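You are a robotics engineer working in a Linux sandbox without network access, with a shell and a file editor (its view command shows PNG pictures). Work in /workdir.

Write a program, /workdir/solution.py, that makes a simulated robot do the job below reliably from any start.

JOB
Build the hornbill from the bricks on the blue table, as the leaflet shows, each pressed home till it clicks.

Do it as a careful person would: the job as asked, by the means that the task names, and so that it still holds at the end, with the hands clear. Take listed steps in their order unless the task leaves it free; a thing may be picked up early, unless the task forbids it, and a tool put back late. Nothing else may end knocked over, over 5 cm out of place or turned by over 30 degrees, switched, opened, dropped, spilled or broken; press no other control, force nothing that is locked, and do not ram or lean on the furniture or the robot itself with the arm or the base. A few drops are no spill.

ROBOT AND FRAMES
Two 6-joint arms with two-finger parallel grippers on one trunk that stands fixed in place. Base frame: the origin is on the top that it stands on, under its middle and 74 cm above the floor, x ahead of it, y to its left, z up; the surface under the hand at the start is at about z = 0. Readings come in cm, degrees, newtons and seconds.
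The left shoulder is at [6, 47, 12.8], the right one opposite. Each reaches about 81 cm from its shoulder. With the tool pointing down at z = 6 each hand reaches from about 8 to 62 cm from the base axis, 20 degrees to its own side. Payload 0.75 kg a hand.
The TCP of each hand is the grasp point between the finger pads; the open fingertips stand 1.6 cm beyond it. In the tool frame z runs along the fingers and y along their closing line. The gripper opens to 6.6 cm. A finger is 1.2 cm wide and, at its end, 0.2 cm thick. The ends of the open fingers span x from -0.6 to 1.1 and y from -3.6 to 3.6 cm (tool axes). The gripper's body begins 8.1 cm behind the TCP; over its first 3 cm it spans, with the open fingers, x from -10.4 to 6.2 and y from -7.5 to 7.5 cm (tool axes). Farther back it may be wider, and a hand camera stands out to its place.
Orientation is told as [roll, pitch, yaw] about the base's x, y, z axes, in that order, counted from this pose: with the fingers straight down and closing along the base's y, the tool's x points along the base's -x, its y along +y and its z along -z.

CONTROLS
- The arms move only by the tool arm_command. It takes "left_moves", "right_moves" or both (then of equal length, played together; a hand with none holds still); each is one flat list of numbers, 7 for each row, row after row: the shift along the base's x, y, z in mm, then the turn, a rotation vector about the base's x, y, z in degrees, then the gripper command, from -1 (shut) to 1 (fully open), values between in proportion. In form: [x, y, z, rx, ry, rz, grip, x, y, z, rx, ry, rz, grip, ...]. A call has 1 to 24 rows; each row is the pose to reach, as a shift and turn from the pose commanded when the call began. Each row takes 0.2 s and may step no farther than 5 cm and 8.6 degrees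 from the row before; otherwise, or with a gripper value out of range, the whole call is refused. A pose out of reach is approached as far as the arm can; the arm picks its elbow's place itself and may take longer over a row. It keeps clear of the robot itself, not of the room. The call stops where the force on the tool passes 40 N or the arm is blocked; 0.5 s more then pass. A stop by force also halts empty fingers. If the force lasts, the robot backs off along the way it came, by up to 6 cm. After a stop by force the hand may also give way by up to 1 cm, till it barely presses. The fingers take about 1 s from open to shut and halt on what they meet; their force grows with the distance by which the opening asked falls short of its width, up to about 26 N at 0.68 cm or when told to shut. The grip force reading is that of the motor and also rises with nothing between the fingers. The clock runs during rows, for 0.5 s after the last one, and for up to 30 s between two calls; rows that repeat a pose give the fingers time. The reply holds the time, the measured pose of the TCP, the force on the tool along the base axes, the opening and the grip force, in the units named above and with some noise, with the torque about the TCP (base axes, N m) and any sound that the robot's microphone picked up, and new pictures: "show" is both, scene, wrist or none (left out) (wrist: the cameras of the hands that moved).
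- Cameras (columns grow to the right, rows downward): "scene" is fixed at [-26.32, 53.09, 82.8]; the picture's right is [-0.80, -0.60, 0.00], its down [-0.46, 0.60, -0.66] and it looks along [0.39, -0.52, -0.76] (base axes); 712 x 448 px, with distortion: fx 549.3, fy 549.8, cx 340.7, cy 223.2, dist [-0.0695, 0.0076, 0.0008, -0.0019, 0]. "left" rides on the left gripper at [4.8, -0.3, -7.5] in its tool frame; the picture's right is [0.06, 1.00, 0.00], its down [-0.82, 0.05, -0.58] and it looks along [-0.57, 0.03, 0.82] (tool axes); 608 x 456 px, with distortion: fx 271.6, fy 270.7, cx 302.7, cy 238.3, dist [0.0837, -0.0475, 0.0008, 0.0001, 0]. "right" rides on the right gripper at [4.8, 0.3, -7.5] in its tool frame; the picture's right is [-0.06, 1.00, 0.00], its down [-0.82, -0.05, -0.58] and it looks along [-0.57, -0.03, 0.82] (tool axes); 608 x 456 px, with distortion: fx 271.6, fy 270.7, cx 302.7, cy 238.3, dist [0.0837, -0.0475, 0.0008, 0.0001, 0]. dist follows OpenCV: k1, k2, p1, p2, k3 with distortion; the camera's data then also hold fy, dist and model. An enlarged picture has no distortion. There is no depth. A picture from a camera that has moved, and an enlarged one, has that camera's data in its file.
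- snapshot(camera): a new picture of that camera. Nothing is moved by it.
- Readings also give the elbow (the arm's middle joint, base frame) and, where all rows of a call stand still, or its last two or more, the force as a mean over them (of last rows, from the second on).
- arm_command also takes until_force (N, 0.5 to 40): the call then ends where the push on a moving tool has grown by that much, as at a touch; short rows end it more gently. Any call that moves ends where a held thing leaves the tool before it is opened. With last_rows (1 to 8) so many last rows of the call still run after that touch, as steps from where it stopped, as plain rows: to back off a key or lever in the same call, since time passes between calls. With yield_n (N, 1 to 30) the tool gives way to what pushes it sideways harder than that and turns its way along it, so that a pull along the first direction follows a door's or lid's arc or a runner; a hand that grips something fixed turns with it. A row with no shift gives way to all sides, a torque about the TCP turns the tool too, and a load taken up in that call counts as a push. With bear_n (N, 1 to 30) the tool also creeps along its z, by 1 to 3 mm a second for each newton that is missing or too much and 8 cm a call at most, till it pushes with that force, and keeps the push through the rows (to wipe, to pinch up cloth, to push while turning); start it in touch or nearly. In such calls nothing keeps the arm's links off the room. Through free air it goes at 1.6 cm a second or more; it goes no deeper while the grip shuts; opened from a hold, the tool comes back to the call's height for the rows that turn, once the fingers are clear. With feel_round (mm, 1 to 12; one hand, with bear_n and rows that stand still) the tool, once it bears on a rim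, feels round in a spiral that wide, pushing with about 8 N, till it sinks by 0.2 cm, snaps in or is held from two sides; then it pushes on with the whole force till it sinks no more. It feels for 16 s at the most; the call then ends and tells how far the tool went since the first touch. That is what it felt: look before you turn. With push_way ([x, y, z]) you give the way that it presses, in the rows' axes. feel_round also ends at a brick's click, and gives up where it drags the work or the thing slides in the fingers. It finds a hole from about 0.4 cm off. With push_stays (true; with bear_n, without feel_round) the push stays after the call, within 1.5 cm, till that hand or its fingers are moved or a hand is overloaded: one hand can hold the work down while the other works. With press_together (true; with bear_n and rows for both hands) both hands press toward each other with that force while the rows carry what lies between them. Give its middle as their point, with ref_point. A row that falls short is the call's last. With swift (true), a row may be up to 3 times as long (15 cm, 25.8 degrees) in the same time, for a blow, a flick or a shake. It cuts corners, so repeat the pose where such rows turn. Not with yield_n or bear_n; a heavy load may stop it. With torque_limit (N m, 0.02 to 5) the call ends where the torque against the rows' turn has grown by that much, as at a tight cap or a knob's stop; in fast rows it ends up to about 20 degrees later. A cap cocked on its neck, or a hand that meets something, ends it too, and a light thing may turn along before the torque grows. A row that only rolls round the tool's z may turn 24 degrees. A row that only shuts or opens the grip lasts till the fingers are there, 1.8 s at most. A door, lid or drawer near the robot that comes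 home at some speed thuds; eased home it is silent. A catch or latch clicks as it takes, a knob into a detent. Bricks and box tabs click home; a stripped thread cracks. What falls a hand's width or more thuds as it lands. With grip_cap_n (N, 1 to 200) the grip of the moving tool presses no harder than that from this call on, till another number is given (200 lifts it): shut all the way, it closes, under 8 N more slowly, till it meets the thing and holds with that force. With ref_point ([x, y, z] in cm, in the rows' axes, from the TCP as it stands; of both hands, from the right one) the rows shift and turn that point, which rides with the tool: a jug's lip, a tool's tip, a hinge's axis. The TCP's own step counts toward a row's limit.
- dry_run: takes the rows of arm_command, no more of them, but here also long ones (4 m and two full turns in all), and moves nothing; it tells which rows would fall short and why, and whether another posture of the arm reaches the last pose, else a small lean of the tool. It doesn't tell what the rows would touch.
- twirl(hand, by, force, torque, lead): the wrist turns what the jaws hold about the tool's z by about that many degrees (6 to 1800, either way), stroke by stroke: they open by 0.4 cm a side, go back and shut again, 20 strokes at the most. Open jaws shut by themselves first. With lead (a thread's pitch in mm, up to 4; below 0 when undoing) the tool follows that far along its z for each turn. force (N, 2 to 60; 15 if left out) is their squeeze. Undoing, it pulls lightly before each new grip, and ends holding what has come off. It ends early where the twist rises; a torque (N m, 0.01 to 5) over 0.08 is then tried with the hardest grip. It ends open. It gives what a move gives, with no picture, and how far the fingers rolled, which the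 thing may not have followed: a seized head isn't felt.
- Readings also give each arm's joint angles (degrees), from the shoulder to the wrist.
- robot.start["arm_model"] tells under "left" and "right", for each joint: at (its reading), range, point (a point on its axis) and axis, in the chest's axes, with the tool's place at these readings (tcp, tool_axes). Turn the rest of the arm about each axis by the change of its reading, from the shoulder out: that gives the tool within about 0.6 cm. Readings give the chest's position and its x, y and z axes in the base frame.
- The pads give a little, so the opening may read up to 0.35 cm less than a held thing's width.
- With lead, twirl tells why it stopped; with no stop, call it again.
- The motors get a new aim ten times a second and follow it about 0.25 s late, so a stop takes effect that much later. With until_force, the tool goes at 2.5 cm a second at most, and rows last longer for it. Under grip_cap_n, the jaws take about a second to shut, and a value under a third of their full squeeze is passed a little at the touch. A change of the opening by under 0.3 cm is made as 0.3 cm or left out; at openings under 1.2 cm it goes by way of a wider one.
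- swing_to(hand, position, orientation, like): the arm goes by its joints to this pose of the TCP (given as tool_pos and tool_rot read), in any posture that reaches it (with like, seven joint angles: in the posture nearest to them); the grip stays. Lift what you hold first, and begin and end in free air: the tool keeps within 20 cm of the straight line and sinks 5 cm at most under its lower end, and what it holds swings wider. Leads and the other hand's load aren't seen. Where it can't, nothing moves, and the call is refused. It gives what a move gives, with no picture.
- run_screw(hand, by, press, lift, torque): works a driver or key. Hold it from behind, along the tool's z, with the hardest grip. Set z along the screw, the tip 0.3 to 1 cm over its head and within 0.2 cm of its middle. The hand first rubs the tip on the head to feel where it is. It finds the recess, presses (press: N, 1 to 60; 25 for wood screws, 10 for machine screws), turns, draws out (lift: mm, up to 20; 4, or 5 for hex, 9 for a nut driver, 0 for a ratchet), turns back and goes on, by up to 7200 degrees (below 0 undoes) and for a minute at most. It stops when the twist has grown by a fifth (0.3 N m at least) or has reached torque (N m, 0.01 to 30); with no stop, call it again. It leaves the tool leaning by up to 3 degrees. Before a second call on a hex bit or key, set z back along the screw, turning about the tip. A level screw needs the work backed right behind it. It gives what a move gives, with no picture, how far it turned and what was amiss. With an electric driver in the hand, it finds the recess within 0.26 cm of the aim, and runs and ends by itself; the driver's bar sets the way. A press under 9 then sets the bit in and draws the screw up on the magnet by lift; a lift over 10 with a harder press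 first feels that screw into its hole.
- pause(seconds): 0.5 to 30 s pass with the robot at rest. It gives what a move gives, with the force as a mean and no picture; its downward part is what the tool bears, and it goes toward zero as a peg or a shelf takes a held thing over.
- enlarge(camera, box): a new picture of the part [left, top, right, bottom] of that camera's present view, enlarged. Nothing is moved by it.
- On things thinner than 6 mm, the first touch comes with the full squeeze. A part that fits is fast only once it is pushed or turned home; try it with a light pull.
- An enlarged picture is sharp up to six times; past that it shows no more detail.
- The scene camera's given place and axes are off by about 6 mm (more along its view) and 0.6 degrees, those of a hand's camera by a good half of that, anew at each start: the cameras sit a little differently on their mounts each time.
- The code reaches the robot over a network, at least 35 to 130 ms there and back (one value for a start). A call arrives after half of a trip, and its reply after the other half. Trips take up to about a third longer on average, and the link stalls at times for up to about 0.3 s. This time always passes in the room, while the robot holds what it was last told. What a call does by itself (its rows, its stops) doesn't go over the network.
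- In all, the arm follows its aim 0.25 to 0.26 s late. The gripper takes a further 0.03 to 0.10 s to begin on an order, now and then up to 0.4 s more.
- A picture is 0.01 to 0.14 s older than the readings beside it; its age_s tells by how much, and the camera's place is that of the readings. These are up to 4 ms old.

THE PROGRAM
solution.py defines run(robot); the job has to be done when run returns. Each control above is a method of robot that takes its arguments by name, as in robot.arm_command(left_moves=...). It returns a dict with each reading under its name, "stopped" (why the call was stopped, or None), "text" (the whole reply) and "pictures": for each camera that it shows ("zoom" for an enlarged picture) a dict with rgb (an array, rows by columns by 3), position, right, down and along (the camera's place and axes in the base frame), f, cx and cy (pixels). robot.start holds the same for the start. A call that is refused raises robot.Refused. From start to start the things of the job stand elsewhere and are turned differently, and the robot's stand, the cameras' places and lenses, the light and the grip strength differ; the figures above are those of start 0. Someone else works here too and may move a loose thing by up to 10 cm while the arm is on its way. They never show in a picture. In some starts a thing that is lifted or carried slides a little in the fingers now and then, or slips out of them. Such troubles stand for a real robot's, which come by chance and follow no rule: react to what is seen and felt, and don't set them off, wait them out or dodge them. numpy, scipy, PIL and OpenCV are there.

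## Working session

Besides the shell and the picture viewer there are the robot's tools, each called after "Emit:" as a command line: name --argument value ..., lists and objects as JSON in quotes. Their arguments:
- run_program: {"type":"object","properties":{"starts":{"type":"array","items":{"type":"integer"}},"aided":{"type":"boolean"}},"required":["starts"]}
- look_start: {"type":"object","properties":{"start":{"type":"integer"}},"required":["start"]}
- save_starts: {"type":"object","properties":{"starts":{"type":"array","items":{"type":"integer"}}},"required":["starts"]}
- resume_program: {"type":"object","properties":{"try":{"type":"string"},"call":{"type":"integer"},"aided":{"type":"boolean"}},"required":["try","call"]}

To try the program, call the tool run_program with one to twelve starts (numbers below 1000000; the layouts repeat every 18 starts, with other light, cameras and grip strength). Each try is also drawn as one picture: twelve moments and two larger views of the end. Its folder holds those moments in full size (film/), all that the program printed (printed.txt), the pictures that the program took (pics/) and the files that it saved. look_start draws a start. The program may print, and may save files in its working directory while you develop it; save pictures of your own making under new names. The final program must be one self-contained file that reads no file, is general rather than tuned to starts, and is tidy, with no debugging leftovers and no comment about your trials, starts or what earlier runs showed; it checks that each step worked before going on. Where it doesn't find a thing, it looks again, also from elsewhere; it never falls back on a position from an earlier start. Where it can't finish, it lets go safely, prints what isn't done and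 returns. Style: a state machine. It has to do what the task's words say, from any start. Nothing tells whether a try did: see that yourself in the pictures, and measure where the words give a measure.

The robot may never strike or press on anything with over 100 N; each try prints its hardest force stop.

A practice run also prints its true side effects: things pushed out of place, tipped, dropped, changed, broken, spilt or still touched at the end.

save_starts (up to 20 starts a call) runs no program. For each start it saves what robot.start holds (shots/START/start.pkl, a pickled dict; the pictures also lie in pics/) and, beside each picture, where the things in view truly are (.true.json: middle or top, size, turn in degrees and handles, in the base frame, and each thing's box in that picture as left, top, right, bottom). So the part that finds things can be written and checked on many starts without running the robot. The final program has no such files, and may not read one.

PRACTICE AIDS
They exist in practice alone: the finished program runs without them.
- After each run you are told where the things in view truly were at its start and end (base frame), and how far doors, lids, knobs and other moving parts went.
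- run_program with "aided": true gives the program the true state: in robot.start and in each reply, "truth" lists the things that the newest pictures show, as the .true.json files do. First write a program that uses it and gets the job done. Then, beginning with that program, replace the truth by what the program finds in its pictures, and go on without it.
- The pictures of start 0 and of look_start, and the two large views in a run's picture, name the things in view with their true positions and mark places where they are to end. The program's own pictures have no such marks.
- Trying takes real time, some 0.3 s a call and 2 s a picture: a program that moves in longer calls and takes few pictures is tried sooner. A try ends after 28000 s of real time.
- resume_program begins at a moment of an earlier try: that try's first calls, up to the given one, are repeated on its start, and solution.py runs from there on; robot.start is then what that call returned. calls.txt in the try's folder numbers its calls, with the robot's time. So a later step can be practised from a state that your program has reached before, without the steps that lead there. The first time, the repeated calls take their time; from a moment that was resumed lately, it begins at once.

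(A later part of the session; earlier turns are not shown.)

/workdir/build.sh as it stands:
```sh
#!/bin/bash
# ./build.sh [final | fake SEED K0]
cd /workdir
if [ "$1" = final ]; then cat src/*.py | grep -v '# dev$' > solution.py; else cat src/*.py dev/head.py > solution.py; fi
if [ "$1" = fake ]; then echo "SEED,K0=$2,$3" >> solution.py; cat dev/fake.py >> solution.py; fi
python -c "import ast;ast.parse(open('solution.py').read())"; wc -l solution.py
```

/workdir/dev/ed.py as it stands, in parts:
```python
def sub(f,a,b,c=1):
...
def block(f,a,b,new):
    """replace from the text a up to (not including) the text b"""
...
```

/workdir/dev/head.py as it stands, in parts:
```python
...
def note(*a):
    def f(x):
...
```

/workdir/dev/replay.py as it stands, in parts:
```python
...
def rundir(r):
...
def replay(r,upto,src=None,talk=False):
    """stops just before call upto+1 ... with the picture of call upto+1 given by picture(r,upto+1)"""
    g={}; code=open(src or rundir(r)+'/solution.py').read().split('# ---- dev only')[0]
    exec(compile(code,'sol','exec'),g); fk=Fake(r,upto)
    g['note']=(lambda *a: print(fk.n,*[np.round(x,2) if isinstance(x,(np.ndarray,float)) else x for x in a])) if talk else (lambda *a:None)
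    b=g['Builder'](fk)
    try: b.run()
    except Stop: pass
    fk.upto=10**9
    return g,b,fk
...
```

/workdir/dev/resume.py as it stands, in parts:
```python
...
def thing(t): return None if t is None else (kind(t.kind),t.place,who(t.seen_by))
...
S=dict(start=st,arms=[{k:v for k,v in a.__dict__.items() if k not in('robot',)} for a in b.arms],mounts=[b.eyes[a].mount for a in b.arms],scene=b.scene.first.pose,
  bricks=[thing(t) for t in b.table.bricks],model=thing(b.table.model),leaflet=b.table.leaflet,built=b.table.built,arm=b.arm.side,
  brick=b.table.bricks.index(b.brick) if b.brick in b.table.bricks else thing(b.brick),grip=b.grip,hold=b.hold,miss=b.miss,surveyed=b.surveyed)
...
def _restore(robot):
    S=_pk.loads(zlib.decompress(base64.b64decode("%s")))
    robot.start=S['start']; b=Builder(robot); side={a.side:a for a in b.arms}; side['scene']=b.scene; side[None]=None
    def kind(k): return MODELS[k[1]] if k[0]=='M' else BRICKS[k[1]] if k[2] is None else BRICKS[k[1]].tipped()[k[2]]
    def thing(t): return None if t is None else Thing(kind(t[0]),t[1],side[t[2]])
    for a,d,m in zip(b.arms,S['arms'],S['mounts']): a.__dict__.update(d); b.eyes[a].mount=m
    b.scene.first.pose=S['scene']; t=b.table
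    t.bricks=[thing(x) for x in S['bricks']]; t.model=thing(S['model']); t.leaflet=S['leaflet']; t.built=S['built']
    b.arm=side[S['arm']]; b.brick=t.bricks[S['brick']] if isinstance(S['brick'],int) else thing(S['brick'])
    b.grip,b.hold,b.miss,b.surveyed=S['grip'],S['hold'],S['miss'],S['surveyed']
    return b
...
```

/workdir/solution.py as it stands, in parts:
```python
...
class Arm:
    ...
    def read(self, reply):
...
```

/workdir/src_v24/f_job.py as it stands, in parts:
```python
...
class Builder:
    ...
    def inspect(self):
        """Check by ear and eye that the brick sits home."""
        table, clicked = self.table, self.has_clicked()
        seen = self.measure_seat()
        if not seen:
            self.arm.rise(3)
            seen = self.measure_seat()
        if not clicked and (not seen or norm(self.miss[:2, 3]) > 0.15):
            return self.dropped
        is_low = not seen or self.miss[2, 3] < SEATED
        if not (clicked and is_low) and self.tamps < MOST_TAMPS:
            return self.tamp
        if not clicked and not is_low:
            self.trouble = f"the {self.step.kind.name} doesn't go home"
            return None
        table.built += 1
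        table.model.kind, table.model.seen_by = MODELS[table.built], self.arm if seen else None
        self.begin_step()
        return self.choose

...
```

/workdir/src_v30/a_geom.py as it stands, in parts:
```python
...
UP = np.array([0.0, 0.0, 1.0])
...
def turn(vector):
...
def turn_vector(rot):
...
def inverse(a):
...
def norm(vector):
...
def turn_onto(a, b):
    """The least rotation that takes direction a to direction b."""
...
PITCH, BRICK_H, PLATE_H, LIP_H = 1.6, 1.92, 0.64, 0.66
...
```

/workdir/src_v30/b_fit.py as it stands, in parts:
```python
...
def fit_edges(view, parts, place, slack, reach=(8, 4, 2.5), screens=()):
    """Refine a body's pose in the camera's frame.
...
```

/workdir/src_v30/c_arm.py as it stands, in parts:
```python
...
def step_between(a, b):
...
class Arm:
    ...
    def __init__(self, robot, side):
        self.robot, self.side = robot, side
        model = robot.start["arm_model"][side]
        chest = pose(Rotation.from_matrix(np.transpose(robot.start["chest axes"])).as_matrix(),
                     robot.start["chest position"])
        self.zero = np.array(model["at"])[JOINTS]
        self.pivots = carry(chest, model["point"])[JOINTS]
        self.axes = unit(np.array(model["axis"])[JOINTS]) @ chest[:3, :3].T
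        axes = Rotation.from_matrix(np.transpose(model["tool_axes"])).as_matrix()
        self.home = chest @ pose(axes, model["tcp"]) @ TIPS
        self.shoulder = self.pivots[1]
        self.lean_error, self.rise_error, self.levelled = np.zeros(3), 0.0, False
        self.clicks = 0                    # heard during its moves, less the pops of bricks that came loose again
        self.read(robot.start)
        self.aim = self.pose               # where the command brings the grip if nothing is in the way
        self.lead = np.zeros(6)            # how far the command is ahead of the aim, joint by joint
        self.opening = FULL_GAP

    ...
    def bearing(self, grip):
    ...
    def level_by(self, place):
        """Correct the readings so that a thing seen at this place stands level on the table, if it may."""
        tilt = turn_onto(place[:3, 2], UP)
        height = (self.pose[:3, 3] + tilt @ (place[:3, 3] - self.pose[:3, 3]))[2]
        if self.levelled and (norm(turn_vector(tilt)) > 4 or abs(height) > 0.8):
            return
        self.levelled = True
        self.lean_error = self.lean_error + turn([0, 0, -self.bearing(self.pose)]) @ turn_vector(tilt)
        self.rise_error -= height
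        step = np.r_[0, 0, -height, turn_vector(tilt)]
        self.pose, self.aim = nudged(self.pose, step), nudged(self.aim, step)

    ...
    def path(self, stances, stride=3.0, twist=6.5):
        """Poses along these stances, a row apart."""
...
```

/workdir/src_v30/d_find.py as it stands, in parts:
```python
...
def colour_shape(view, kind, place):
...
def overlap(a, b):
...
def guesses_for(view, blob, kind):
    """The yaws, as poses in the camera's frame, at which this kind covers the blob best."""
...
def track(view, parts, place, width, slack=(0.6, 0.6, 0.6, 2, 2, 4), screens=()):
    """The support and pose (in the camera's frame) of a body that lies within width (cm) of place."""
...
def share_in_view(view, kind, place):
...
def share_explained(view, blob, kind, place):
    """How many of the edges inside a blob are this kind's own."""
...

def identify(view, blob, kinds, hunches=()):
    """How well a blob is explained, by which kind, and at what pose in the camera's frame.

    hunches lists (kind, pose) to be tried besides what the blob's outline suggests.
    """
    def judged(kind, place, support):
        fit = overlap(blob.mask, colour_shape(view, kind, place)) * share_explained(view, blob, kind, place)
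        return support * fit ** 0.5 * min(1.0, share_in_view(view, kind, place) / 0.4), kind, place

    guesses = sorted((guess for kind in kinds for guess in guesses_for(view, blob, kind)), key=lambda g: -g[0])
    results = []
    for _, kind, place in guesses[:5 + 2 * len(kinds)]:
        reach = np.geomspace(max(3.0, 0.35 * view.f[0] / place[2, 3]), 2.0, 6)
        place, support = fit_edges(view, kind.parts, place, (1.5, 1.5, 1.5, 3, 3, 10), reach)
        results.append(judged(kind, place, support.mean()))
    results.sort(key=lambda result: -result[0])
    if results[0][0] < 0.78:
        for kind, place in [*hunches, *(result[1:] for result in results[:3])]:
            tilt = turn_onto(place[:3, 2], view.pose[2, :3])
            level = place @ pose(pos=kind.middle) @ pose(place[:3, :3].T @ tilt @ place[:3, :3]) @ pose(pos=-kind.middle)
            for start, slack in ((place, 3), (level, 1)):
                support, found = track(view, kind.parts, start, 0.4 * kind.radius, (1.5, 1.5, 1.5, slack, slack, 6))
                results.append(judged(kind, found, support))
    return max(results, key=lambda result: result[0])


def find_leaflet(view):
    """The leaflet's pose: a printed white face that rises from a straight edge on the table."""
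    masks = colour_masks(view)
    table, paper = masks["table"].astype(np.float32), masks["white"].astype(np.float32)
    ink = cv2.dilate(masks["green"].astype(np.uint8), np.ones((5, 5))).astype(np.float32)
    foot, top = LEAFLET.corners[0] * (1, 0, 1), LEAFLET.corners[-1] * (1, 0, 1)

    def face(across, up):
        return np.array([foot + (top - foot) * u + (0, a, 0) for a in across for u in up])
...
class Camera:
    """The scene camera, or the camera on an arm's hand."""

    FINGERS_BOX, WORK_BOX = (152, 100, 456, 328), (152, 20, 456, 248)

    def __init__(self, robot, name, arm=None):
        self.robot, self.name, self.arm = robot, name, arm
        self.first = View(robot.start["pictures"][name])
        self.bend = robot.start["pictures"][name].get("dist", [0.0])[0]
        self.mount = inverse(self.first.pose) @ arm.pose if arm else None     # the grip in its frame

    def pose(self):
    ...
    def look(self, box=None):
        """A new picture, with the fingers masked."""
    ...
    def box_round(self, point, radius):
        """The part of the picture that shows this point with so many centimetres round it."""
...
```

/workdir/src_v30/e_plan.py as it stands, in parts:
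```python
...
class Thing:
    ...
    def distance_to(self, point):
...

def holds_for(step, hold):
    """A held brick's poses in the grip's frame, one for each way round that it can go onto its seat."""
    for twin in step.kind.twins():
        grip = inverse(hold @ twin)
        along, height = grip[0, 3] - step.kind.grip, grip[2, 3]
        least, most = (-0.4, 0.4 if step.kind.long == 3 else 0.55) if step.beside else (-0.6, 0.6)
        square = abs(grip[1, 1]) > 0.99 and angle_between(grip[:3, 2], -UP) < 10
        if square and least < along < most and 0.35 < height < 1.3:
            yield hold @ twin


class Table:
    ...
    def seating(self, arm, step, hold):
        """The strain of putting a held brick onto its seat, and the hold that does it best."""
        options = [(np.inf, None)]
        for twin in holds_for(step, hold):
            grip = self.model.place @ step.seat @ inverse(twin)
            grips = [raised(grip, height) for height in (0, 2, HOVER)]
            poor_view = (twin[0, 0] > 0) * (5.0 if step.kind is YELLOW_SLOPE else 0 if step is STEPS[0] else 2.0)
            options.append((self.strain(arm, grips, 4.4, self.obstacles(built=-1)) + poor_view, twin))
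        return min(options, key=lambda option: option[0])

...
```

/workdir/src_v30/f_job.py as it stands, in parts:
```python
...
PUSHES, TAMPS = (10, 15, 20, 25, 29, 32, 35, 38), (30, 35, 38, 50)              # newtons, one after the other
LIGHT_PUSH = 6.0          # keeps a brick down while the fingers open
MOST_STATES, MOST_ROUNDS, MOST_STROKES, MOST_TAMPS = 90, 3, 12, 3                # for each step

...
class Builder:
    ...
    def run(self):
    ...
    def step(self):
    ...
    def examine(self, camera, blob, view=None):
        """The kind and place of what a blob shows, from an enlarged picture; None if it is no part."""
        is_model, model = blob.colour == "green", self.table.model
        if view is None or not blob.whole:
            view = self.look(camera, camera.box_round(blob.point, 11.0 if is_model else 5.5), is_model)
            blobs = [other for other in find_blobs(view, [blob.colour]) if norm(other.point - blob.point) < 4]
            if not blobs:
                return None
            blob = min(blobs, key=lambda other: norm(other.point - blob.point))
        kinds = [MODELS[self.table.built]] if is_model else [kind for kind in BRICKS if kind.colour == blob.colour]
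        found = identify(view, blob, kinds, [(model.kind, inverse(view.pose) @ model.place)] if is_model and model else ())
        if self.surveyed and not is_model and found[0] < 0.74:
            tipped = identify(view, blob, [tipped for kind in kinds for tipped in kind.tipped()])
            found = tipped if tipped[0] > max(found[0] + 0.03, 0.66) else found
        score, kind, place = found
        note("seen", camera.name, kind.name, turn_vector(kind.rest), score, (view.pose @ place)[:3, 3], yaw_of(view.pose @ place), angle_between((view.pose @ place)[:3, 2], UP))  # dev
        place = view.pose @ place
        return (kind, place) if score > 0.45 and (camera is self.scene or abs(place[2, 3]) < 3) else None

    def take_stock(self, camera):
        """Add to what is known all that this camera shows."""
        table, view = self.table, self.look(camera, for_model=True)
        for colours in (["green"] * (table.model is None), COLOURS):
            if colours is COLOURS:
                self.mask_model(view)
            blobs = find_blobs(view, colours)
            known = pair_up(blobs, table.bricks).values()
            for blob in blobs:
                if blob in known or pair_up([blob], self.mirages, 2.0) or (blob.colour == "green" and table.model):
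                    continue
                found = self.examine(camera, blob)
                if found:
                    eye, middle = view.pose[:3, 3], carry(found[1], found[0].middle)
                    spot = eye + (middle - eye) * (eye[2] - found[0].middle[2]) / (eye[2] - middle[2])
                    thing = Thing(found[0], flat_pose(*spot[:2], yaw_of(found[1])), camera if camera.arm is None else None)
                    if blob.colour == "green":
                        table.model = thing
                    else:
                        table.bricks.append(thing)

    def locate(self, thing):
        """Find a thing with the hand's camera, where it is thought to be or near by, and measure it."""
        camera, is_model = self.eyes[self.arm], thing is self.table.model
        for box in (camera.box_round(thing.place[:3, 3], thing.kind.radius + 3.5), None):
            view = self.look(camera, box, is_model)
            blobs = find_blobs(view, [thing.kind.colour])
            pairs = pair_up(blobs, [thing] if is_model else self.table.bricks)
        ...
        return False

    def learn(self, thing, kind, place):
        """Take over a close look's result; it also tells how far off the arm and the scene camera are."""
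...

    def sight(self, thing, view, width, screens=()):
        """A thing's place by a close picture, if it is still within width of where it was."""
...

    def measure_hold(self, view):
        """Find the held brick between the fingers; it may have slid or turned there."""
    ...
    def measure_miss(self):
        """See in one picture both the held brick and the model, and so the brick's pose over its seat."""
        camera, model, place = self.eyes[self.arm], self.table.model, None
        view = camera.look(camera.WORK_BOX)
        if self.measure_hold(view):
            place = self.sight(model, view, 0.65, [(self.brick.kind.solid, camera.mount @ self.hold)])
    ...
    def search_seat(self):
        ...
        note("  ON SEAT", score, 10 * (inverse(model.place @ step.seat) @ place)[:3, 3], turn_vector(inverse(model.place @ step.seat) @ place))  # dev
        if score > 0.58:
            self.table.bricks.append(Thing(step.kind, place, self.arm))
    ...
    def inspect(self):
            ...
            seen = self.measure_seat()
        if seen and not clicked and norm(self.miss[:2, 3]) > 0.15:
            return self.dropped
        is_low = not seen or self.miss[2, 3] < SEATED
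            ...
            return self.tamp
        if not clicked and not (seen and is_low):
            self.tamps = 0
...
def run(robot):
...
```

```bash
cd /workdir && grep -h "ON SEAT" runs/029_*/log.txt | awk '{print $4}' | sort | tr '\n' ' '; python - <<'E'
import sys; sys.path.insert(0,'dev')
from ed import *
# taller box when the held brick hides the camera's side of the seat
sub('d_find.py','FINGERS_BOX, WORK_BOX = (152, 100, 456, 328), (152, 20, 456, 248)','FINGERS_BOX, WORK_BOX, WIDE_BOX = (152, 100, 456, 328), (152, 20, 456, 248), (112, 24, 496, 312)')
sub('f_job.py','''        view = camera.look(camera.WORK_BOX)
        if self.measure_hold(view):''','''        view = camera.look(camera.WIDE_BOX if faces_camera(self.hold) else camera.WORK_BOX)
        if self.measure_hold(view):''')
sub('e_plan.py','''def holds_for(step, hold):''','''def faces_camera(hold):
    """Whether a held brick has its +x end toward the hand's camera, and so hides more of its seat."""
    return hold[0, 0] > 0


def holds_for(step, hold):''')
sub('e_plan.py','poor_view = (twin[0, 0] > 0) * (','poor_view = faces_camera(twin) * (')
# one-stud slips
block('f_job.py','    def sight(self','    def measure_hold','''    def sight(self, thing, view, width, screens=(), least=0.5):
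        """A thing's place by a close picture, if it is still within width of where it was."""
        support, place = track(view, thing.kind.parts, inverse(view.pose) @ thing.place, width, screens=screens)
        shift = step_between(thing.place, view.pose @ place)
        note("  sight", support, shift)  # dev
        if support < SURE:                 # rows of studs look alike, so the fit may be a row out
            best, other = max((track(view, thing.kind.parts, place @ pose(pos=(x * PITCH, y * PITCH, 0)), 0.3, screens=screens)
                               for x, y in ((1, 0), (-1, 0), (0, 1), (0, -1))), key=lambda result: result[0])
            note("  row", best)  # dev
            if best > max(SURE, support + 0.08):
                return view.pose @ other
        is_near = norm(shift[:2]) < 1.2 * width and norm(shift[3:]) < 10
        return view.pose @ place if is_near and support > least + 0.05 * np.sign(norm(shift[:3]) - 0.3) else None

''')
sub('f_job.py','''LIGHT_PUSH = 6.0 ''','''SURE = 0.7                # the support in a picture from which a fit is beyond doubt
LIGHT_PUSH = 6.0 ''')
sub('f_job.py','if score > 0.58:','if score > SURE:')
sub('f_job.py','= 90, 3, 12, 3','= 160, 3, 12, 3')
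# leaning bricks
block('d_find.py','def identify(','def find_leaflet','''def identify(view, blob, kinds, hunches=(), lean=0):
    """How well a blob is explained, by which kind, and at what pose in the camera's frame.

    hunches lists (kind, pose) to be tried besides what the blob's outline suggests. With lean, the
    thing is taken to be propped up by about so many degrees.
    """
    def judged(kind, place, support):
        fit = overlap(blob.mask, colour_shape(view, kind, place)) * share_explained(view, blob, kind, place)
        return support * fit ** 0.5 * min(1.0, share_in_view(view, kind, place) / 0.4), kind, place

    def tilted(kind, place, tilt):
        return place @ pose(pos=kind.middle) @ pose(tilt) @ pose(pos=-kind.middle)

    guesses = sorted((guess for kind in kinds for guess in guesses_for(view, blob, kind)), key=lambda g: -g[0])
    tilts = [turn(lean * turn([0, 0, way])[0]) for way in range(0, 360, 45 if lean else 360)]
    results, slack = [], 3 + lean / 2
    for (_, kind, place), tilt in product(guesses[:5 + 2 * len(kinds)], tilts):
        reach = np.geomspace(max(3.0, 0.35 * view.f[0] / place[2, 3]), 2.0, 6)
        place, support = fit_edges(view, kind.parts, tilted(kind, place, tilt), (1.5, 1.5, 1.5, slack, slack, 10), reach)
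        results.append(judged(kind, place, support.mean()))
    results.sort(key=lambda result: -result[0])
    if results[0][0] < 0.78:
        for kind, place in [*hunches, *(result[1:] for result in results[:3])]:
            level = tilted(kind, place, turn_onto(UP, view.pose[2, :3] @ place[:3, :3]))
            for start, free in ((place, slack), (level, 1)):
                support, found = track(view, kind.parts, start, 0.4 * kind.radius, (1.5, 1.5, 1.5, free, free, 6))
                results.append(judged(kind, found, support))
    return max(results, key=lambda result: result[0])


''')
block('f_job.py','        if self.surveyed and not is_model and found[0] < 0.74:','        score, kind, place = found','''        if self.surveyed and not is_model:
            tipped = [tipped for kind in kinds for tipped in kind.tipped()]
            on_plate = model and model.distance_to(blob.point) < 10
            for others, lean in [(tipped, 0), (kinds, 22), (tipped, 22)][:3 if on_plate else 1]:
                other = identify(view, blob, others, lean=lean) if found[0] < 0.74 else found
                found = other if other[0] > max(found[0] + 0.03, 0.66) else found
''')
block('f_job.py','''                if found:
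                    self.learn(thing, *found)''','    def learn(','''                if found:
                    self.learn(thing, *found)
                    return True
        place = self.sight(thing, self.look(camera, close, is_model), 2.5, least=SURE)       # its blob may have run into another
        if place is not None:
            self.learn(thing, thing.kind, place)
        return place is not None

''')
sub('f_job.py','''        for box in (camera.box_round(thing.place[:3, 3], thing.kind.radius + 3.5), None):''','''        close = camera.box_round(thing.place[:3, 3], thing.kind.radius + 3.5)
        for box in (close, None):''')
sub('f_job.py','''        if seen and not clicked and norm(self.miss[:2, 3]) > 0.15:
            return self.dropped''','''        if not clicked and (not seen or norm(self.miss[:2, 3]) > 0.15):
            return self.dropped''')
E
./build.sh; cat dev/x/looks.py | head -40
```

```text
0.36 0.40 0.41 0.41 0.46 0.47 0.48 0.49 0.50 0.50 0.51 0.52 0.55 0.56 0.56 0.57 0.57 0.58 0.58 0.58 0.59 0.60 0.60 0.70 0.81 0.88 0.88 0.88 0.89 0.90 1884 solution.py
import sys,glob,pickle,time,cv2,numpy as np; sys.path.insert(0,'/workdir/dev')
from viz import *
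load_src(globals(),'abcd')
def view_of(d):
    v=View.__new__(View); v.rgb=cv2.imread(d['pic'])[:,:,::-1].copy(); v.height,v.width=v.rgb.shape[:2]; v.f,v.c,v.pose,v._slopes=d['f'],d['c'],d['pose'],None
    v.valid=np.unpackbits(d['valid'])[:v.height*v.width].reshape(v.height,v.width)>0; return v
def one(d):
    v=view_of(d); bl=[b for b in find_blobs(v,[d['colour']])]
    if not bl: return None
    bl=min(bl,key=lambda b:norm(b.point-d['point'])); ks=[k for k in BRICKS if k.colour==d['colour']]; t=time.time()
    s,k,p=identify(v,bl,ks); t=time.time()-t
    other=max([identify(v,bl,[o])[0] for o in ks if o is not k]+[0]) if s>.5 else 0
    tip=identify(v,bl,[x for k in ks for x in k.tipped()])[0] if s>.3 else 0
    return d['run'],d['n'],d['cam'],d['res'][0],d['res'][1],s,k.name,other,tip,share_in_view(v,k,p),(v.pose@p)[:3,3],t
if __name__=='__main__':
    from multiprocessing import Pool
    L=[d for f in sorted(glob.glob('/workdir/v/looks_*.pkl')) for d in pickle.load(open(f,'rb')) if d['res'][0]>0.3]
    cv2.setNumThreads(1); R=[r for r in Pool(2).map(one,L,4) if r]; pickle.dump(R,open('/workdir/v/lookres.pkl','wb'))
    good=[r for r in R if r[3]>.7]
    print(len(R),'good',len(good),'new score pct',np.percentile([r[5] for r in good],[0,5,25,50,90]),'time',np.mean([r[-1] for r in R]))
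    for r in R:
        if r[5]<.7 or r[4]!=r[6] or r[7]>r[5]-.05 or r[8]>r[5]-.05: print(r[0],r[1],r[2],'old %.2f %s new %.2f %s other %.2f tip %.2f vis %.2f'%(r[3],r[4][:11],r[5],r[6][:11],r[7],r[8],r[9]),r[10])
```

```bash
cd /workdir && python - <<'E'
import sys; sys.path.insert(0,'dev')
from ed import *
sub('f_job.py','if not clicked and not (seen and is_low):','if not clicked and not is_low:')
sub('/workdir/dev/replay.py',"""    b=g['Builder'](fk)
    try: b.run()""","""    full=open(src or rundir(r)+'/solution.py').read()
    if '# fake slips' in full: exec(full[full.index('SEED,K0='):],g)
    b=g['Builder'](fk)
    try: b.run()""")
open('dev/replay.py','a').write('''
def current(b,g):
    """a builder of the present src with the state of b"""
    h={}; exec(compile(''.join(open(f).read() for f in sorted(glob.glob('/workdir/src/*.py'))),'new','exec'),h)
    h['note']=lambda *a: print('   ',b.robot.n,*[np.round(x,2) if isinstance(x,(np.ndarray,float)) else x for x in a])
    n=h['Builder'](b.robot); who={None:None,b.scene:n.scene,**dict(zip(b.arms,n.arms))}
    def kind(k):
        if k in g['MODELS']: return h['MODELS'][g['MODELS'].index(k)]
        u=h['BRICKS'][g['BRICKS'].index(k.upright)]; return u if k.upright is k else u.tipped()[k.upright.tipped().index(k)]
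    def thing(t): return None if t is None else h['Thing'](kind(t.kind),t.place,who[t.seen_by])
    for a,o in zip(n.arms,b.arms): a.__dict__.update(o.__dict__); n.eyes[a].mount=b.eyes[o].mount
    n.scene.first.pose=b.scene.first.pose; t,o=n.table,b.table
    t.bricks,t.model,t.leaflet,t.built=[thing(x) for x in o.bricks],thing(o.model),o.leaflet,o.built
    n.arm=who[b.arm]; n.brick=t.bricks[o.bricks.index(b.brick)] if b.brick in o.bricks else thing(b.brick)
    n.grip,n.hold,n.miss,n.surveyed=b.grip,b.hold,b.miss,b.surveyed
    return h,n
''')
s=open('dev/replay.py').read(); i=s.index("if __name__"); j=s.index("\ndef current"); open('dev/replay.py','w').write(s[:i]+s[j+1:]+s[i:j])
E
cat > dev/x/t1.py <<'E'
import sys,time; sys.path.insert(0,'/workdir/dev')
from replay import *
def job(a):
    r,n,what=a
    g,b,fk=replay(r,n-1); h,nb=current(b,g); print(r,n,what,flush=True); t=time.time()
    if what=='examine':
        cam=nb.eyes[nb.arm]; v=nb.look(cam,(0,0,1,1))
        for bl in h['find_blobs'](v,[nb.step.kind.colour]): nb.examine(cam,bl,v)
    if what=='sight':
        cam=nb.eyes[nb.arm]; print(nb.sight(nb.brick,nb.look(cam,(0,0,1,1)),2.5,least=.7) is not None)
    if what=='miss': nb.measure_miss()
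    print('   time',round(time.time()-t,1),flush=True)
for a in eval(sys.argv[1]): job(a)
E
time python dev/x/t1.py "[('29/11',160,'examine'),('29/11',178,'examine'),('29/11',190,'examine'),('29/2',339,'sight'),('29/6',409,'sight'),('29/7',915,'miss')]"
```

```text
29/11 160 examine
    160 seen left white 2x2 slope [0. 0. 0.] 0.83 [21.42 10.06  0.38] -165.88 20.94
   time 2.2
29/11 178 examine
    178 seen left white 2x2 slope [0. 0. 0.] 0.82 [21.44 10.19  0.52] -166.23 20.8
   time 2.5
29/11 190 examine
    190 seen left white 2x2 slope [0. 0. 0.] 0.87 [21.6  10.06 -0.23] -165.96 21.49
   time 1.8
29/2 339 sight
    339   sight 0.89 [-0.04  0.04 -0.41 -0.23  0.17 -1.13]
True
   time 0.1
29/6 409 sight
    409   sight 0.88 [-0.14 -0.89  0.02  0.18  0.37 -0.43]
True
   time 0.1
29/7 915 miss
    915   hold 0.86 [-0.04  0.02  1.05 -0.52 -1.53 -0.14] [-0.2   0.01  1.66]
    915   sight 0.62 [-0.67 -0.3   0.11 -0.88  0.48 -1.84]
    915   row 0.82
    915   MISS [17.22  9.55 24.46] [ 2.62 -3.43  2.97] F [-2.1 -4.  -0.2] lag [ 3.76 -2.08 -3.76]
   time 0.9
real	7m58.030s
user	7m56.622s
sys	0m7.594s
```

```bash
cd /workdir && python - <<'E'
import glob,re,numpy as np
D=[]
for f in sorted(glob.glob('/workdir/runs/030_*/log.txt')+glob.glob('/workdir/runs/024_*/log.txt')+glob.glob('/workdir/runs/023_*/log.txt')):
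    H={'left':[],'right':[]}; side=None
    for l in open(f):
        w=l.split()
        if len(w)>3 and w[1]=='state': side=w[3]
        m=re.search(r'plan .* (left|right) ',l)
        if m: side=m[1]
        m=re.search(r'lean \[(\S+) (\S+) \S+\] (\S+)',l)
        if m:
            v=np.array(list(map(float,m.groups())))
            if H[side]:
                d=v-np.median(H[side],0); D.append((np.hypot(*d[:2]),abs(d[2]),f[14:27],w[0]))
            H[side].append(v)
a=np.array([d[:2] for d in D]); print(len(a),np.percentile(a,[50,90,99,99.8,100],axis=0).T.round(2))
print(sorted(D,key=lambda d:-d[0])[:8]); print(sorted(D,key=lambda d:-d[1])[:8])
E
```

```text
1867 [[0.41 0.97 2.76 3.92 4.04]
 [0.05 0.17 0.4  0.58 0.7 ]]
[(np.float64(4.0363597461078715), np.float64(0.14), '030_start109/', '504'), (np.float64(3.9770592150482242), np.float64(0.14), '030_start109/', '575'), (np.float64(3.9177799836131686), np.float64(0.14), '030_start109/', '579'), (np.float64(3.9177799836131686), np.float64(0.14), '030_start109/', '581'), (np.float64(3.9177799836131686), np.float64(0.14), '030_start109/', '583'), (np.float64(3.900647382166196), np.float64(0.13), '030_start109/', '597'), (np.float64(3.883555072353165), np.float64(0.12), '030_start109/', '601'), (np.float64(3.882811481388196), np.float64(0.12), '030_start109/', '603')]
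[(np.float64(0.9340770846134704), np.float64(0.7000000000000001), '030_start111/', '185'), (np.float64(1.0278618584226191), np.float64(0.6699999999999999), '024_start39/l', '78'), (np.float64(0.7290061728133722), np.float64(0.595), '024_start39/l', '82'), (np.float64(0.810246875958186), np.float64(0.59), '024_start39/l', '84'), (np.float64(0.5178802950489623), np.float64(0.57), '023_start3/lo', '107'), (np.float64(0.6748703579206897), np.float64(0.5599999999999999), '023_start3/lo', '101'), (np.float64(1.60822883943797), np.float64(0.55), '023_start1/lo', '95'), (np.float64(0.3354101966249686), np.float64(0.53), '023_start3/lo', '105')]
```

```bash
cd /workdir && python - <<'E'
import sys; sys.path.insert(0,'dev')
from ed import *
sub('c_arm.py',"self.lean_error, self.rise_error, self.levelled = np.zeros(3), 0.0, False","self.lean_error, self.rise_error, self.errors_seen = np.zeros(3), 0.0, []")
block('c_arm.py','        if self.levelled and','        step = np.r_[0, 0, -height','''        errors = np.r_[self.lean_error + turn([0, 0, -self.bearing(self.pose)]) @ turn_vector(tilt), self.rise_error - height]
        self.errors_seen.append(errors)
        odd = errors - np.median(self.errors_seen, 0)
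        if norm(odd[:3]) > 3 or abs(odd[3]) > 0.8:
            return
        self.lean_error, self.rise_error = errors[:3], errors[3]
''')
sub('/workdir/dev/resume.py',"for a,d,m in zip(b.arms,S['arms'],S['mounts']): a.__dict__.update(d);","for a,d,m in zip(b.arms,S['arms'],S['mounts']): a.__dict__.update(d); a.errors_seen=a.errors_seen or [np.r_[a.lean_error,a.rise_error]]*3;")
E
grep -n "def level_by" -A16 src/c_arm.py; cat > dev/x/go.py <<'E'
def experiment(b):
    b.prepare=b.choose; b.run()
E
python dev/resume.py 30/109 471 dev/x/go.py
```

```text
70:    def level_by(self, place):
71-        """Correct the readings so that a thing seen at this place stands level on the table, if it may."""
72-        tilt = turn_onto(place[:3, 2], UP)
73-        height = (self.pose[:3, 3] + tilt @ (place[:3, 3] - self.pose[:3, 3]))[2]
74-        errors = np.r_[self.lean_error + turn([0, 0, -self.bearing(self.pose)]) @ turn_vector(tilt), self.rise_error - height]
75-        self.errors_seen.append(errors)
76-        odd = errors - np.median(self.errors_seen, 0)
77-        if norm(odd[:3]) > 3 or abs(odd[3]) > 0.8:
78-            return
79-        self.lean_error, self.rise_error = errors[:3], errors[3]
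80-        step = np.r_[0, 0, -height, turn_vector(tilt)]
81-        self.pose, self.aim = nudged(self.pose, step), nudged(self.aim, step)
82-
83-    def forward(self, joints):
84-        """The grip's pose at these joint angles, and its step for a degree of each joint."""
85-        chain, pivots, axes = np.eye(4), [], []
86-        for axis, pivot, rot in zip(self.axes, self.pivots, turn(self.axes * (joints - self.zero)[:, None])):
ok 109938 built 7 arm left
```

Emit:
resume_program --try "030_start109" --call 471

```text
start 109: the program ran to its end; ended at 820 s after 96 calls; force stops 0; side effects: none; picture: runs/032_start109/film.png
truly, at the start (base frame, cm): green base plate middle [13.9, 6.8, 0.5], turned 102.0 degrees; brown two-by-four brick middle [22.2, 23.3, 1.2], turned -127.0 degrees; white two-by-two sloped brick middle [11.4, -31.8, 1.2], turned -163.0 degrees; white two-by-three brick middle [9.4, 18.9, 1.2], turned 134.0 degrees; black two-by-two sloped brick middle [33.9, -1.9, 1.2], turned -150.0 degrees; black two-by-two brick middle [16.8, -26.4, 1.2], turned 176.0 degrees; black two-by-two sloped brick middle [11.7, -20.7, 1.2], turned 10.0 degrees; black two-by-two brick middle [18.1, -12.5, 1.2], turned -133.0 degrees; yellow two-by-three sloped brick middle [14.1, 31.3, 1.2], turned -25.0 degrees; red two-by-two sloped brick middle [6.7, -11.5, 1.2], turned 49.0 degrees
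truly, at the end (base frame, cm): green base plate middle [13.2, 6.9, 0.5], turned 102.0 degrees; brown two-by-four brick middle [13.2, 6.9, 1.8], turned 102.0 degrees; white two-by-two sloped brick middle [14.2, 2.2, 1.8], turned -77.0 degrees; white two-by-three brick middle [13.0, 7.6, 3.7], turned 102.0 degrees; black two-by-two sloped brick middle [13.5, 5.3, 5.7], turned -78.0 degrees; black two-by-two sloped brick middle [13.9, 3.7, 3.7], turned -78.0 degrees; black two-by-two brick middle [13.2, 6.9, 7.6], turned 102.0 degrees; yellow two-by-three sloped brick middle [12.3, 10.8, 7.6], turned 102.0 degrees; red two-by-two sloped brick middle [12.8, 8.4, 9.5], turned -78.0 degrees
The hornbill is built.
real 716 cpu 9 strokes 8 halts 0
```

```bash
cd /workdir && python - <<'E'
import sys; sys.path.insert(0,'dev')
from ed import *
sub('c_arm.py','''        self.errors_seen.append(errors)
        odd = errors - np.median(self.errors_seen, 0)
        if norm(odd[:3]) > 3 or abs(odd[3]) > 0.8:
            return
''','''        odd = errors - np.median(self.errors_seen or [errors], 0)
        if norm(odd[:3]) > 3 or abs(odd[3]) > 0.8:
            return
        self.errors_seen.append(errors)
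''')
E
echo "MOST_STATES=75" >> dev/fake.py; ./build.sh fake 1 8
```

```text
1917 solution.py
```

Emit:
run_program --starts '[0,2,3,4,5,6,7,9,11,14]'

```text
start 0: the program ran to its end; ended at 1273 s after 854 calls; force stops 0; side effects: none; picture: runs/033_start0/film.png
truly, at the start (base frame, cm): green base plate middle [28.7, -2.1, 0.5], turned -145.0 degrees; brown two-by-four brick middle [38.6, -30.2, 1.2], turned -21.0 degrees; white two-by-two sloped brick middle [1.9, -10.5, 1.2], turned -38.0 degrees; white two-by-three brick middle [12.4, -9.3, 1.2], turned -148.0 degrees; black two-by-two sloped brick middle [9.3, 9.8, 1.2], turned -13.0 degrees; black two-by-two brick middle [2.1, 28.0, 1.2], turned 93.0 degrees; black two-by-two sloped brick middle [20.7, 30.6, 1.2], turned 0.0 degrees; black two-by-two brick middle [22.6, -25.5, 1.2], turned 52.0 degrees; yellow two-by-three sloped brick middle [28.3, 13.9, 1.2], turned -34.0 degrees; red two-by-two sloped brick middle [17.3, 1.5, 1.2], turned -65.0 degrees; leaflet middle [55.6, -4.7, 13.3], turned -90.0 degrees
truly, at the end (base frame, cm): green base plate middle [27.4, -3.1, 0.5], turned -144.0 degrees; brown two-by-four brick middle [27.4, -3.1, 1.8], turned -144.0 degrees; white two-by-two sloped brick middle [23.5, -5.9, 1.8], turned -144.0 degrees; white two-by-three brick middle [28.1, -2.7, 3.7], turned -144.0 degrees; black two-by-two sloped brick middle [26.1, -4.1, 5.7], turned -144.0 degrees; black two-by-two brick middle [27.4, -3.1, 7.6], turned 36.0 degrees; black two-by-two sloped brick middle [24.8, -5.0, 3.7], turned -144.0 degrees; black two-by-two brick middle [28.7, -2.2, 5.7], turned 36.0 degrees; yellow two-by-three sloped brick middle [30.7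, -0.8, 7.6], turned 36.0 degrees; red two-by-two sloped brick middle [28.7, -2.2, 9.5], turned -144.0 degrees
The hornbill is built.
real 1438 cpu 145 strokes 50 halts 4

start 2: the program ran to its end; ended at 1132 s after 940 calls; force stops 0; side effects: none; picture: runs/033_start2/film.png
truly, at the start (base frame, cm): green base plate middle [16.0, 3.5, 0.5], turned -17.0 degrees; brown two-by-four brick middle [36.9, -30.4, 1.2], turned 65.0 degrees; white two-by-two sloped brick middle [28.5, 4.2, 1.2], turned 105.0 degrees; white two-by-three brick middle [4.4, -11.1, 1.2], turned 144.0 degrees; black two-by-two sloped brick middle [27.3, 18.8, 1.2], turned 77.0 degrees; black two-by-two brick middle [33.1, 13.9, 1.2], turned -66.0 degrees; black two-by-two sloped brick middle [27.4, -4.6, 1.2], turned 38.0 degrees; black two-by-two brick middle [34.5, -10.5, 1.2], turned -108.0 degrees; yellow two-by-three sloped brick middle [18.7, -21.2, 1.2], turned 89.0 degrees; red two-by-two sloped brick middle [9.3, 19.7, 1.2], turned 140.0 degrees; leaflet middle [53.6, -14.6, 13.3], turned -91.0 degrees
truly, at the end (base frame, cm): green base plate middle [14.8, 4.8, 0.5], turned -17.0 degrees; brown two-by-four brick middle [14.8, 4.8, 1.8], turned -17.0 degrees; white two-by-two sloped brick middle [19.4, 3.4, 1.8], turned -17.0 degrees; white two-by-three brick middle [14.0, 5.0, 3.7], turned 163.0 degrees; black two-by-two sloped brick middle [17.8, 3.8, 3.7], turned -17.0 degrees; black two-by-two brick middle [13.3, 5.2, 5.7], turned -17.0 degrees; black two-by-two sloped brick middle [16.3, 4.3, 5.7], turned -17.0 degrees; black two-by-two brick middle [14.8, 4.8, 7.6], turned -107.0 degrees; yellow two-by-three sloped brick middle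 [4.7, 5.0, 1.2], turned -25.0 degrees; red two-by-two sloped brick middle [9.3, 19.7, 1.2], turned 140.0 degrees
Not done: the yellow 2x3 slope wasn't found. Still to go on: yellow 2x3 slope, red 2x2 slope
real 1390 cpu 237 strokes 40 halts 9

start 3: the program ran to its end; ended at 1033 s after 822 calls; force stops 0; side effects: none; picture: runs/033_start3/film.png
truly, at the start (base frame, cm): green base plate middle [19.3, 4.5, 0.5], turned 37.0 degrees; brown two-by-four brick middle [14.0, -22.7, 1.2], turned -155.0 degrees; white two-by-two sloped brick middle [8.4, -6.8, 1.2], turned -141.0 degrees; white two-by-three brick middle [24.7, -7.7, 1.2], turned 99.0 degrees; black two-by-two sloped brick middle [4.9, 34.1, 1.2], turned 54.0 degrees; black two-by-two brick middle [7.1, 9.4, 1.2], turned 59.0 degrees; black two-by-two sloped brick middle [34.1, 16.4, 1.2], turned -147.0 degrees; black two-by-two brick middle [3.5, -27.0, 1.2], turned 142.0 degrees; yellow two-by-three sloped brick middle [18.6, -32.3, 1.2], turned 48.0 degrees; red two-by-two sloped brick middle [-1.8, 11.7, 1.2], turned 72.0 degrees; leaflet middle [45.8, -10.6, 13.3], turned -86.0 degrees
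truly, at the end (base frame, cm): green base plate middle [19.3, 4.8, 0.5], turned 38.0 degrees; brown two-by-four brick middle [19.3, 4.8, 1.8], turned -142.0 degrees; white two-by-two sloped brick middle [15.5, 1.8, 1.8], turned -142.0 degrees; white two-by-three brick middle [19.9, 5.3, 3.7], turned 38.0 degrees; black two-by-two sloped brick middle [18.0, 3.8, 5.7], turned -142.0 degrees; black two-by-two brick middle [20.6, 5.8, 5.7], turned 38.0 degrees; black two-by-two sloped brick middle [16.8, 2.8, 3.7], turned -142.0 degrees; black two-by-two brick middle [19.3, 4.8, 7.6], turned -52.0 degrees; yellow two-by-three sloped brick middle [22.5, 7.2, 7.6], turned 38.0 degrees; red two-by-two sloped brick middle [20.6, 5.8, 9.5], turned -142.0 degrees
The hornbill is built.
real 1221 cpu 128 strokes 48 halts 5

start 4: the program ran to its end; ended at 935 s after 750 calls; force stops 2, the hardest at 44 N; side effects: none; picture: runs/033_start4/film.png
truly, at the start (base frame, cm): green base plate middle [22.9, -11.5, 0.5], turned -110.0 degrees; brown two-by-four brick middle [33.6, -15.6, 1.2], turned 72.0 degrees; white two-by-two sloped brick middle [29.8, 1.0, 1.2], turned -139.0 degrees; white two-by-three brick middle [27.7, -40.0, 1.2], turned 31.0 degrees; black two-by-two sloped brick middle [19.0, 11.2, 1.2], turned 5.0 degrees; black two-by-two brick middle [22.1, 2.0, 1.2], turned 145.0 degrees; black two-by-two sloped brick middle [30.4, 12.0, 1.2], turned -51.0 degrees; black two-by-two brick middle [21.6, -33.0, 1.2], turned -25.0 degrees; yellow two-by-three sloped brick middle [5.1, -11.1, 1.2], turned 15.0 degrees; red two-by-two sloped brick middle [8.0, 26.3, 1.2], turned 12.0 degrees; leaflet middle [50.2, -4.7, 13.3],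 turned -90.0 degrees
truly, at the end (base frame, cm): green base plate middle [15.9, -10.2, 0.5], turned -121.0 degrees; brown two-by-four brick middle [15.9, -10.2, 1.8], turned 59.0 degrees; white two-by-two sloped brick middle [13.4, -14.3, 1.8], turned -121.0 degrees; white two-by-three brick middle [16.3, -9.5, 3.7], turned 59.0 degrees; black two-by-two sloped brick middle [14.2, -12.9, 3.7], turned -121.0 degrees; black two-by-two brick middle [16.7, -8.8, 5.7], turned 59.0 degrees; black two-by-two sloped brick middle [50.1, -42.2, 1.2], turned 141.0 degrees; black two-by-two brick middle [17.0, -9.1, 8.0], turned -30.0 degrees; yellow two-by-three sloped brick middle [5.1, -11.1, 1.2], turned 15.0 degrees; red two-by-two sloped brick middle [8.0, 26.3, 1.2], turned 12.0 degrees
Not done: the black 2x2 slope took too many tries. Still to go on: black 2x2 slope, black 2x2 brick, yellow 2x3 slope, red 2x2 slope
real 1173 cpu 157 strokes 37 halts 4

start 5: the program ran to its end; ended at 1201 s after 878 calls; force stops 0; side effects: none; picture: runs/033_start5/film.png
truly, at the start (base frame, cm): green base plate middle [21.8, 6.4, 0.5], turned -114.0 degrees; brown two-by-four brick middle [14.9, -12.9, 1.2], turned 94.0 degrees; white two-by-two sloped brick middle [22.7, 27.1, 1.2], turned -150.0 degrees; white two-by-three brick middle [22.9, -12.0, 1.2], turned 101.0 degrees; black two-by-two sloped brick middle [19.2, 36.3, 1.2], turned -96.0 degrees; black two-by-two brick middle [9.9, 19.3, 1.2], turned 33.0 degrees; black two-by-two sloped brick middle [34.1, 22.0, 1.2], turned -171.0 degrees; black two-by-two brick middle [-0.7, -10.0, 1.2], turned -118.0 degrees; yellow two-by-three sloped brick middle [33.6, -26.0, 1.2], turned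 -117.0 degrees; red two-by-two sloped brick middle [9.5, 24.9, 1.2], turned 96.0 degrees; leaflet middle [53.6, 2.6, 13.3], turned -86.0 degrees
truly, at the end (base frame, cm): green base plate middle [22.1, 9.4, 0.5], turned -118.0 degrees; white two-by-two sloped brick middle [19.8, 5.1, 1.8], turned -118.0 degrees; black two-by-two sloped brick middle [21.3, 8.0, 5.7], turned -118.0 degrees; black two-by-two sloped brick middle [20.6, 6.5, 3.7], turned -118.0 degrees; black two-by-two brick middle [22.1, 9.4, 7.6], turned -28.0 degrees; yellow two-by-three sloped brick middle [23.9, 12.9, 7.6], turned 62.0 degrees; red two-by-two sloped brick middle [22.8, 10.8, 9.5], turned -118.0 degrees
The hornbill is built.
real 1320 cpu 111 strokes 47 halts 7

start 6: the program ran to its end; ended at 1065 s after 847 calls; force stops 6, the hardest at 42 N; side effects: none; picture: runs/033_start6/film.png
truly, at the start (base frame, cm): green base plate middle [29.8, -4.7, 0.5], turned -10.0 degrees; brown two-by-four brick middle [22.2, -36.5, 1.2], turned 127.0 degrees; white two-by-two sloped brick middle [34.4, -16.2, 1.2], turned 95.0 degrees; white two-by-three brick middle [26.3, -21.0, 1.2], turned -166.0 degrees; black two-by-two sloped brick middle [27.8, 26.4, 1.2], turned 126.0 degrees; black two-by-two brick middle [24.4, 7.9, 1.2], turned -43.0 degrees; black two-by-two sloped brick middle [15.6, -6.8, 1.2], turned 20.0 degrees; black two-by-two brick middle [17.9, 2.3, 1.2], turned 107.0 degrees; yellow two-by-three sloped brick middle [13.7, -26.9, 1.2], turned -11.0 degrees; red two-by-two sloped brick middle [8.6, -10.8, 1.2], turned -117.0 degrees; leaflet middle [53.6, -11.5, 13.3], turned -99.0 degrees
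truly, at the end (base frame, cm): green base plate middle [28.3, -8.7, 0.5], turned -8.0 degrees; brown two-by-four brick middle [28.3, -8.7, 1.8], turned 172.0 degrees; white two-by-two sloped brick middle [33.1, -9.4, 1.8], turned -8.0 degrees; white two-by-three brick middle [27.6, -8.6, 3.7], turned -8.0 degrees; black two-by-two sloped brick middle [29.9, -8.9, 5.7], turned -8.0 degrees; black two-by-two brick middle [28.3, -8.7, 7.6], turned -98.0 degrees; black two-by-two sloped brick middle [31.5, -9.1, 3.7], turned -8.0 degrees; black two-by-two brick middle [26.8, -8.5, 5.7], turned 172.0 degrees; yellow two-by-three sloped brick middle [24.4, -8.2, 7.6], turned 172.0 degrees; red two-by-two sloped brick middle [26.8, -8.5, 9.5], turned -8.0 degrees
The hornbill is built.
real 1193 cpu 93 strokes 45 halts 5

start 7: the program ran to its end; ended at 1270 s after 944 calls; force stops 0; side effects: none; picture: runs/033_start7/film.png
truly, at the start (base frame, cm): green base plate middle [17.3, -11.1, 0.5], turned -125.0 degrees; brown two-by-four brick middle [34.5, -17.2, 1.2], turned -148.0 degrees; white two-by-two sloped brick middle [39.4, 5.8, 1.2], turned 105.0 degrees; white two-by-three brick middle [29.3, -5.6, 1.2], turned 16.0 degrees; black two-by-two sloped brick middle [35.4, 29.0, 1.2], turned -127.0 degrees; black two-by-two brick middle [35.7, 11.3, 1.2], turned 169.0 degrees; black two-by-two sloped brick middle [17.9, 2.7, 1.2], turned 85.0 degrees; black two-by-two brick middle [34.7, -26.0, 1.2], turned 156.0 degrees; yellow two-by-three sloped brick middle [3.1, -19.7, 1.2], turned 138.0 degrees; red two-by-two sloped brick middle [32.8, 16.8, 1.2], turned 159.0 degrees; leaflet middle [61.9, 5.3, 13.3], turned -88.0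 degrees
truly, at the end (base frame, cm): green base plate middle [16.8, -15.0, 0.5], turned -123.0 degrees; brown two-by-four brick middle [16.8, -15.0, 1.8], turned -123.0 degrees; white two-by-two sloped brick middle [14.2, -19.0, 1.8], turned -123.0 degrees; white two-by-three brick middle [17.3, -14.3, 3.7], turned 57.0 degrees; black two-by-two sloped brick middle [15.1, -17.7, 3.7], turned -123.0 degrees; black two-by-two brick middle [16.8, -15.0, 7.6], turned 147.0 degrees; black two-by-two sloped brick middle [16.0, -16.3, 5.7], turned -123.0 degrees; black two-by-two brick middle [17.7, -13.7, 5.7], turned -123.0 degrees; yellow two-by-three sloped brick middle [19.0, -11.7, 7.6], turned 57.0 degrees; red two-by-two sloped brick middle [17.7, -13.7, 9.5], turned -123.0 degrees
The hornbill is built.
real 1428 cpu 135 strokes 44 halts 5

start 9: the program ran to its end; ended at 936 s after 706 calls; force stops 0; side effects: none; picture: runs/033_start9/film.png
truly, at the start (base frame, cm): green base plate middle [39.3, -6.1, 0.5], turned 123.0 degrees; brown two-by-four brick middle [23.3, -19.8, 1.2], turned 108.0 degrees; white two-by-two sloped brick middle [17.4, -0.4, 1.2], turned -141.0 degrees; white two-by-three brick middle [40.1, -23.0, 1.2], turned 174.0 degrees; black two-by-two sloped brick middle [19.1, 8.4, 1.2], turned -75.0 degrees; black two-by-two brick middle [26.2, 12.7, 1.2], turned 8.0 degrees; black two-by-two sloped brick middle [27.2, -3.1, 1.2], turned -95.0 degrees; black two-by-two brick middle [18.3, -29.1, 1.2], turned -126.0 degrees; yellow two-by-three sloped brick middle [28.8, 2.4, 1.2], turned 178.0 degrees; red two-by-two sloped brick middle [32.6, 25.1, 1.2], turned 73.0 degrees; leaflet middle [62.2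, 6.5, 13.3], turned -92.0 degrees
truly, at the end (base frame, cm): green base plate middle [35.1, -11.5, 0.5], turned 127.0 degrees; brown two-by-four brick middle [35.1, -11.5, 1.8], turned 127.0 degrees; white two-by-two sloped brick middle [38.0, -15.3, 1.8], turned -53.0 degrees; white two-by-three brick middle [34.6, -10.8, 3.7], turned 127.0 degrees; black two-by-two sloped brick middle [36.1, -12.7, 5.7], turned -53.0 degrees; black two-by-two brick middle [35.1, -11.5, 7.6], turned -53.0 degrees; black two-by-two sloped brick middle [37.0, -14.0, 3.7], turned -53.0 degrees; black two-by-two brick middle [34.2, -10.2, 5.7], turned -53.0 degrees; yellow two-by-three sloped brick middle [32.7, -8.3, 7.6], turned 127.0 degrees; red two-by-two sloped brick middle [34.1, -10.2, 9.5], turned -53.0 degrees
The hornbill is built.
real 1089 cpu 81 strokes 42 halts 7

start 11: the program ran to its end; ended at 1023 s after 865 calls; force stops 3, the hardest at 42 N; side effects: none; picture: runs/033_start11/film.png
truly, at the start (base frame, cm): green base plate middle [27.4, 9.2, 0.5], turned 6.0 degrees; brown two-by-four brick middle [18.4, -21.5, 1.2], turned -105.0 degrees; white two-by-two sloped brick middle [30.6, 22.3, 1.2], turned 41.0 degrees; white two-by-three brick middle [45.7, -25.6, 1.2], turned -27.0 degrees; black two-by-two sloped brick middle [30.3, 45.2, 1.2], turned -80.0 degrees; black two-by-two brick middle [5.6, 12.9, 1.2], turned -15.0 degrees; black two-by-two sloped brick middle [30.4, -0.8, 1.2], turned -6.0 degrees; black two-by-two brick middle [18.5, -13.5, 1.2], turned -151.0 degrees; yellow two-by-three sloped brick middle [33.8, -19.4, 1.2], turned -56.0 degrees; red two-by-two sloped brick middle [17.2, 31.3, 1.2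], turned -45.0 degrees; leaflet middle [53.9, 0.4, 13.3], turned -86.0 degrees
truly, at the end (base frame, cm): green base plate middle [25.7, 12.4, 0.5], turned 2.0 degrees; brown two-by-four brick middle [25.7, 12.4, 1.8], turned -178.0 degrees; white two-by-two sloped brick middle [20.9, 12.3, 1.8], turned -178.0 degrees; white two-by-three brick middle [26.5, 12.5, 3.7], turned -178.0 degrees; black two-by-two sloped brick middle [22.5, 12.3, 3.7], turned -178.0 degrees; black two-by-two brick middle [27.3, 12.5, 5.7], turned -178.0 degrees; black two-by-two sloped brick middle [24.1, 12.4, 5.7], turned -178.0 degrees; black two-by-two brick middle [25.7, 12.4, 7.6], turned 2.0 degrees; yellow two-by-three sloped brick middle [29.7, 12.5, 7.6], turned 1.0 degrees; red two-by-two sloped brick middle [27.3, 12.5, 9.5], turned -179.0 degrees
The hornbill is built.
real 1232 cpu 114 strokes 50 halts 9

start 14: the program ran to its end; ended at 1599 s after 1233 calls; force stops 0; side effects: none; picture: runs/033_start14/film.png
truly, at the start (base frame, cm): green base plate middle [38.3, 12.4, 0.5], turned -166.0 degrees; brown two-by-four brick middle [10.3, -23.8, 1.2], turned 89.0 degrees; white two-by-two sloped brick middle [24.1, -7.7, 1.2], turned -70.0 degrees; white two-by-three brick middle [27.7, -28.2, 1.2], turned -25.0 degrees; black two-by-two sloped brick middle [31.7, 43.8, 1.2], turned 113.0 degrees; black two-by-two brick middle [40.3, 23.8, 1.2], turned -99.0 degrees; black two-by-two sloped brick middle [15.7, 21.0, 1.2], turned -43.0 degrees; black two-by-two brick middle [16.7, -7.7, 1.2], turned 163.0 degrees; yellow two-by-three sloped brick middle [27.7, -20.1, 1.2], turned -47.0 degrees; red two-by-two sloped brick middle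 [16.1, 14.0, 1.2], turned 112.0 degrees; leaflet middle [60.0, 6.3, 13.3], turned -95.0 degrees
truly, at the end (base frame, cm): green base plate middle [35.5, 15.2, 0.5], turned -164.0 degrees; brown two-by-four brick middle [35.5, 15.2, 1.8], turned 16.0 degrees; white two-by-two sloped brick middle [30.9, 13.9, 1.8], turned -164.0 degrees; white two-by-three brick middle [36.3, 15.4, 3.7], turned -164.0 degrees; black two-by-two sloped brick middle [33.9, 14.8, 5.7], turned -164.0 degrees; black two-by-two brick middle [35.5, 15.2, 7.6], turned -75.0 degrees; black two-by-two sloped brick middle [32.4, 14.4, 3.7], turned -164.0 degrees; black two-by-two brick middle [37.0, 15.7, 5.7], turned -74.0 degrees; yellow two-by-three sloped brick middle [39.3, 16.3, 7.6], turned 15.0 degrees; red two-by-two sloped brick middle [37.0, 15.7, 9.5], turned -165.0 degrees
The hornbill is built.
real 1846 cpu 256 strokes 54 halts 6
```

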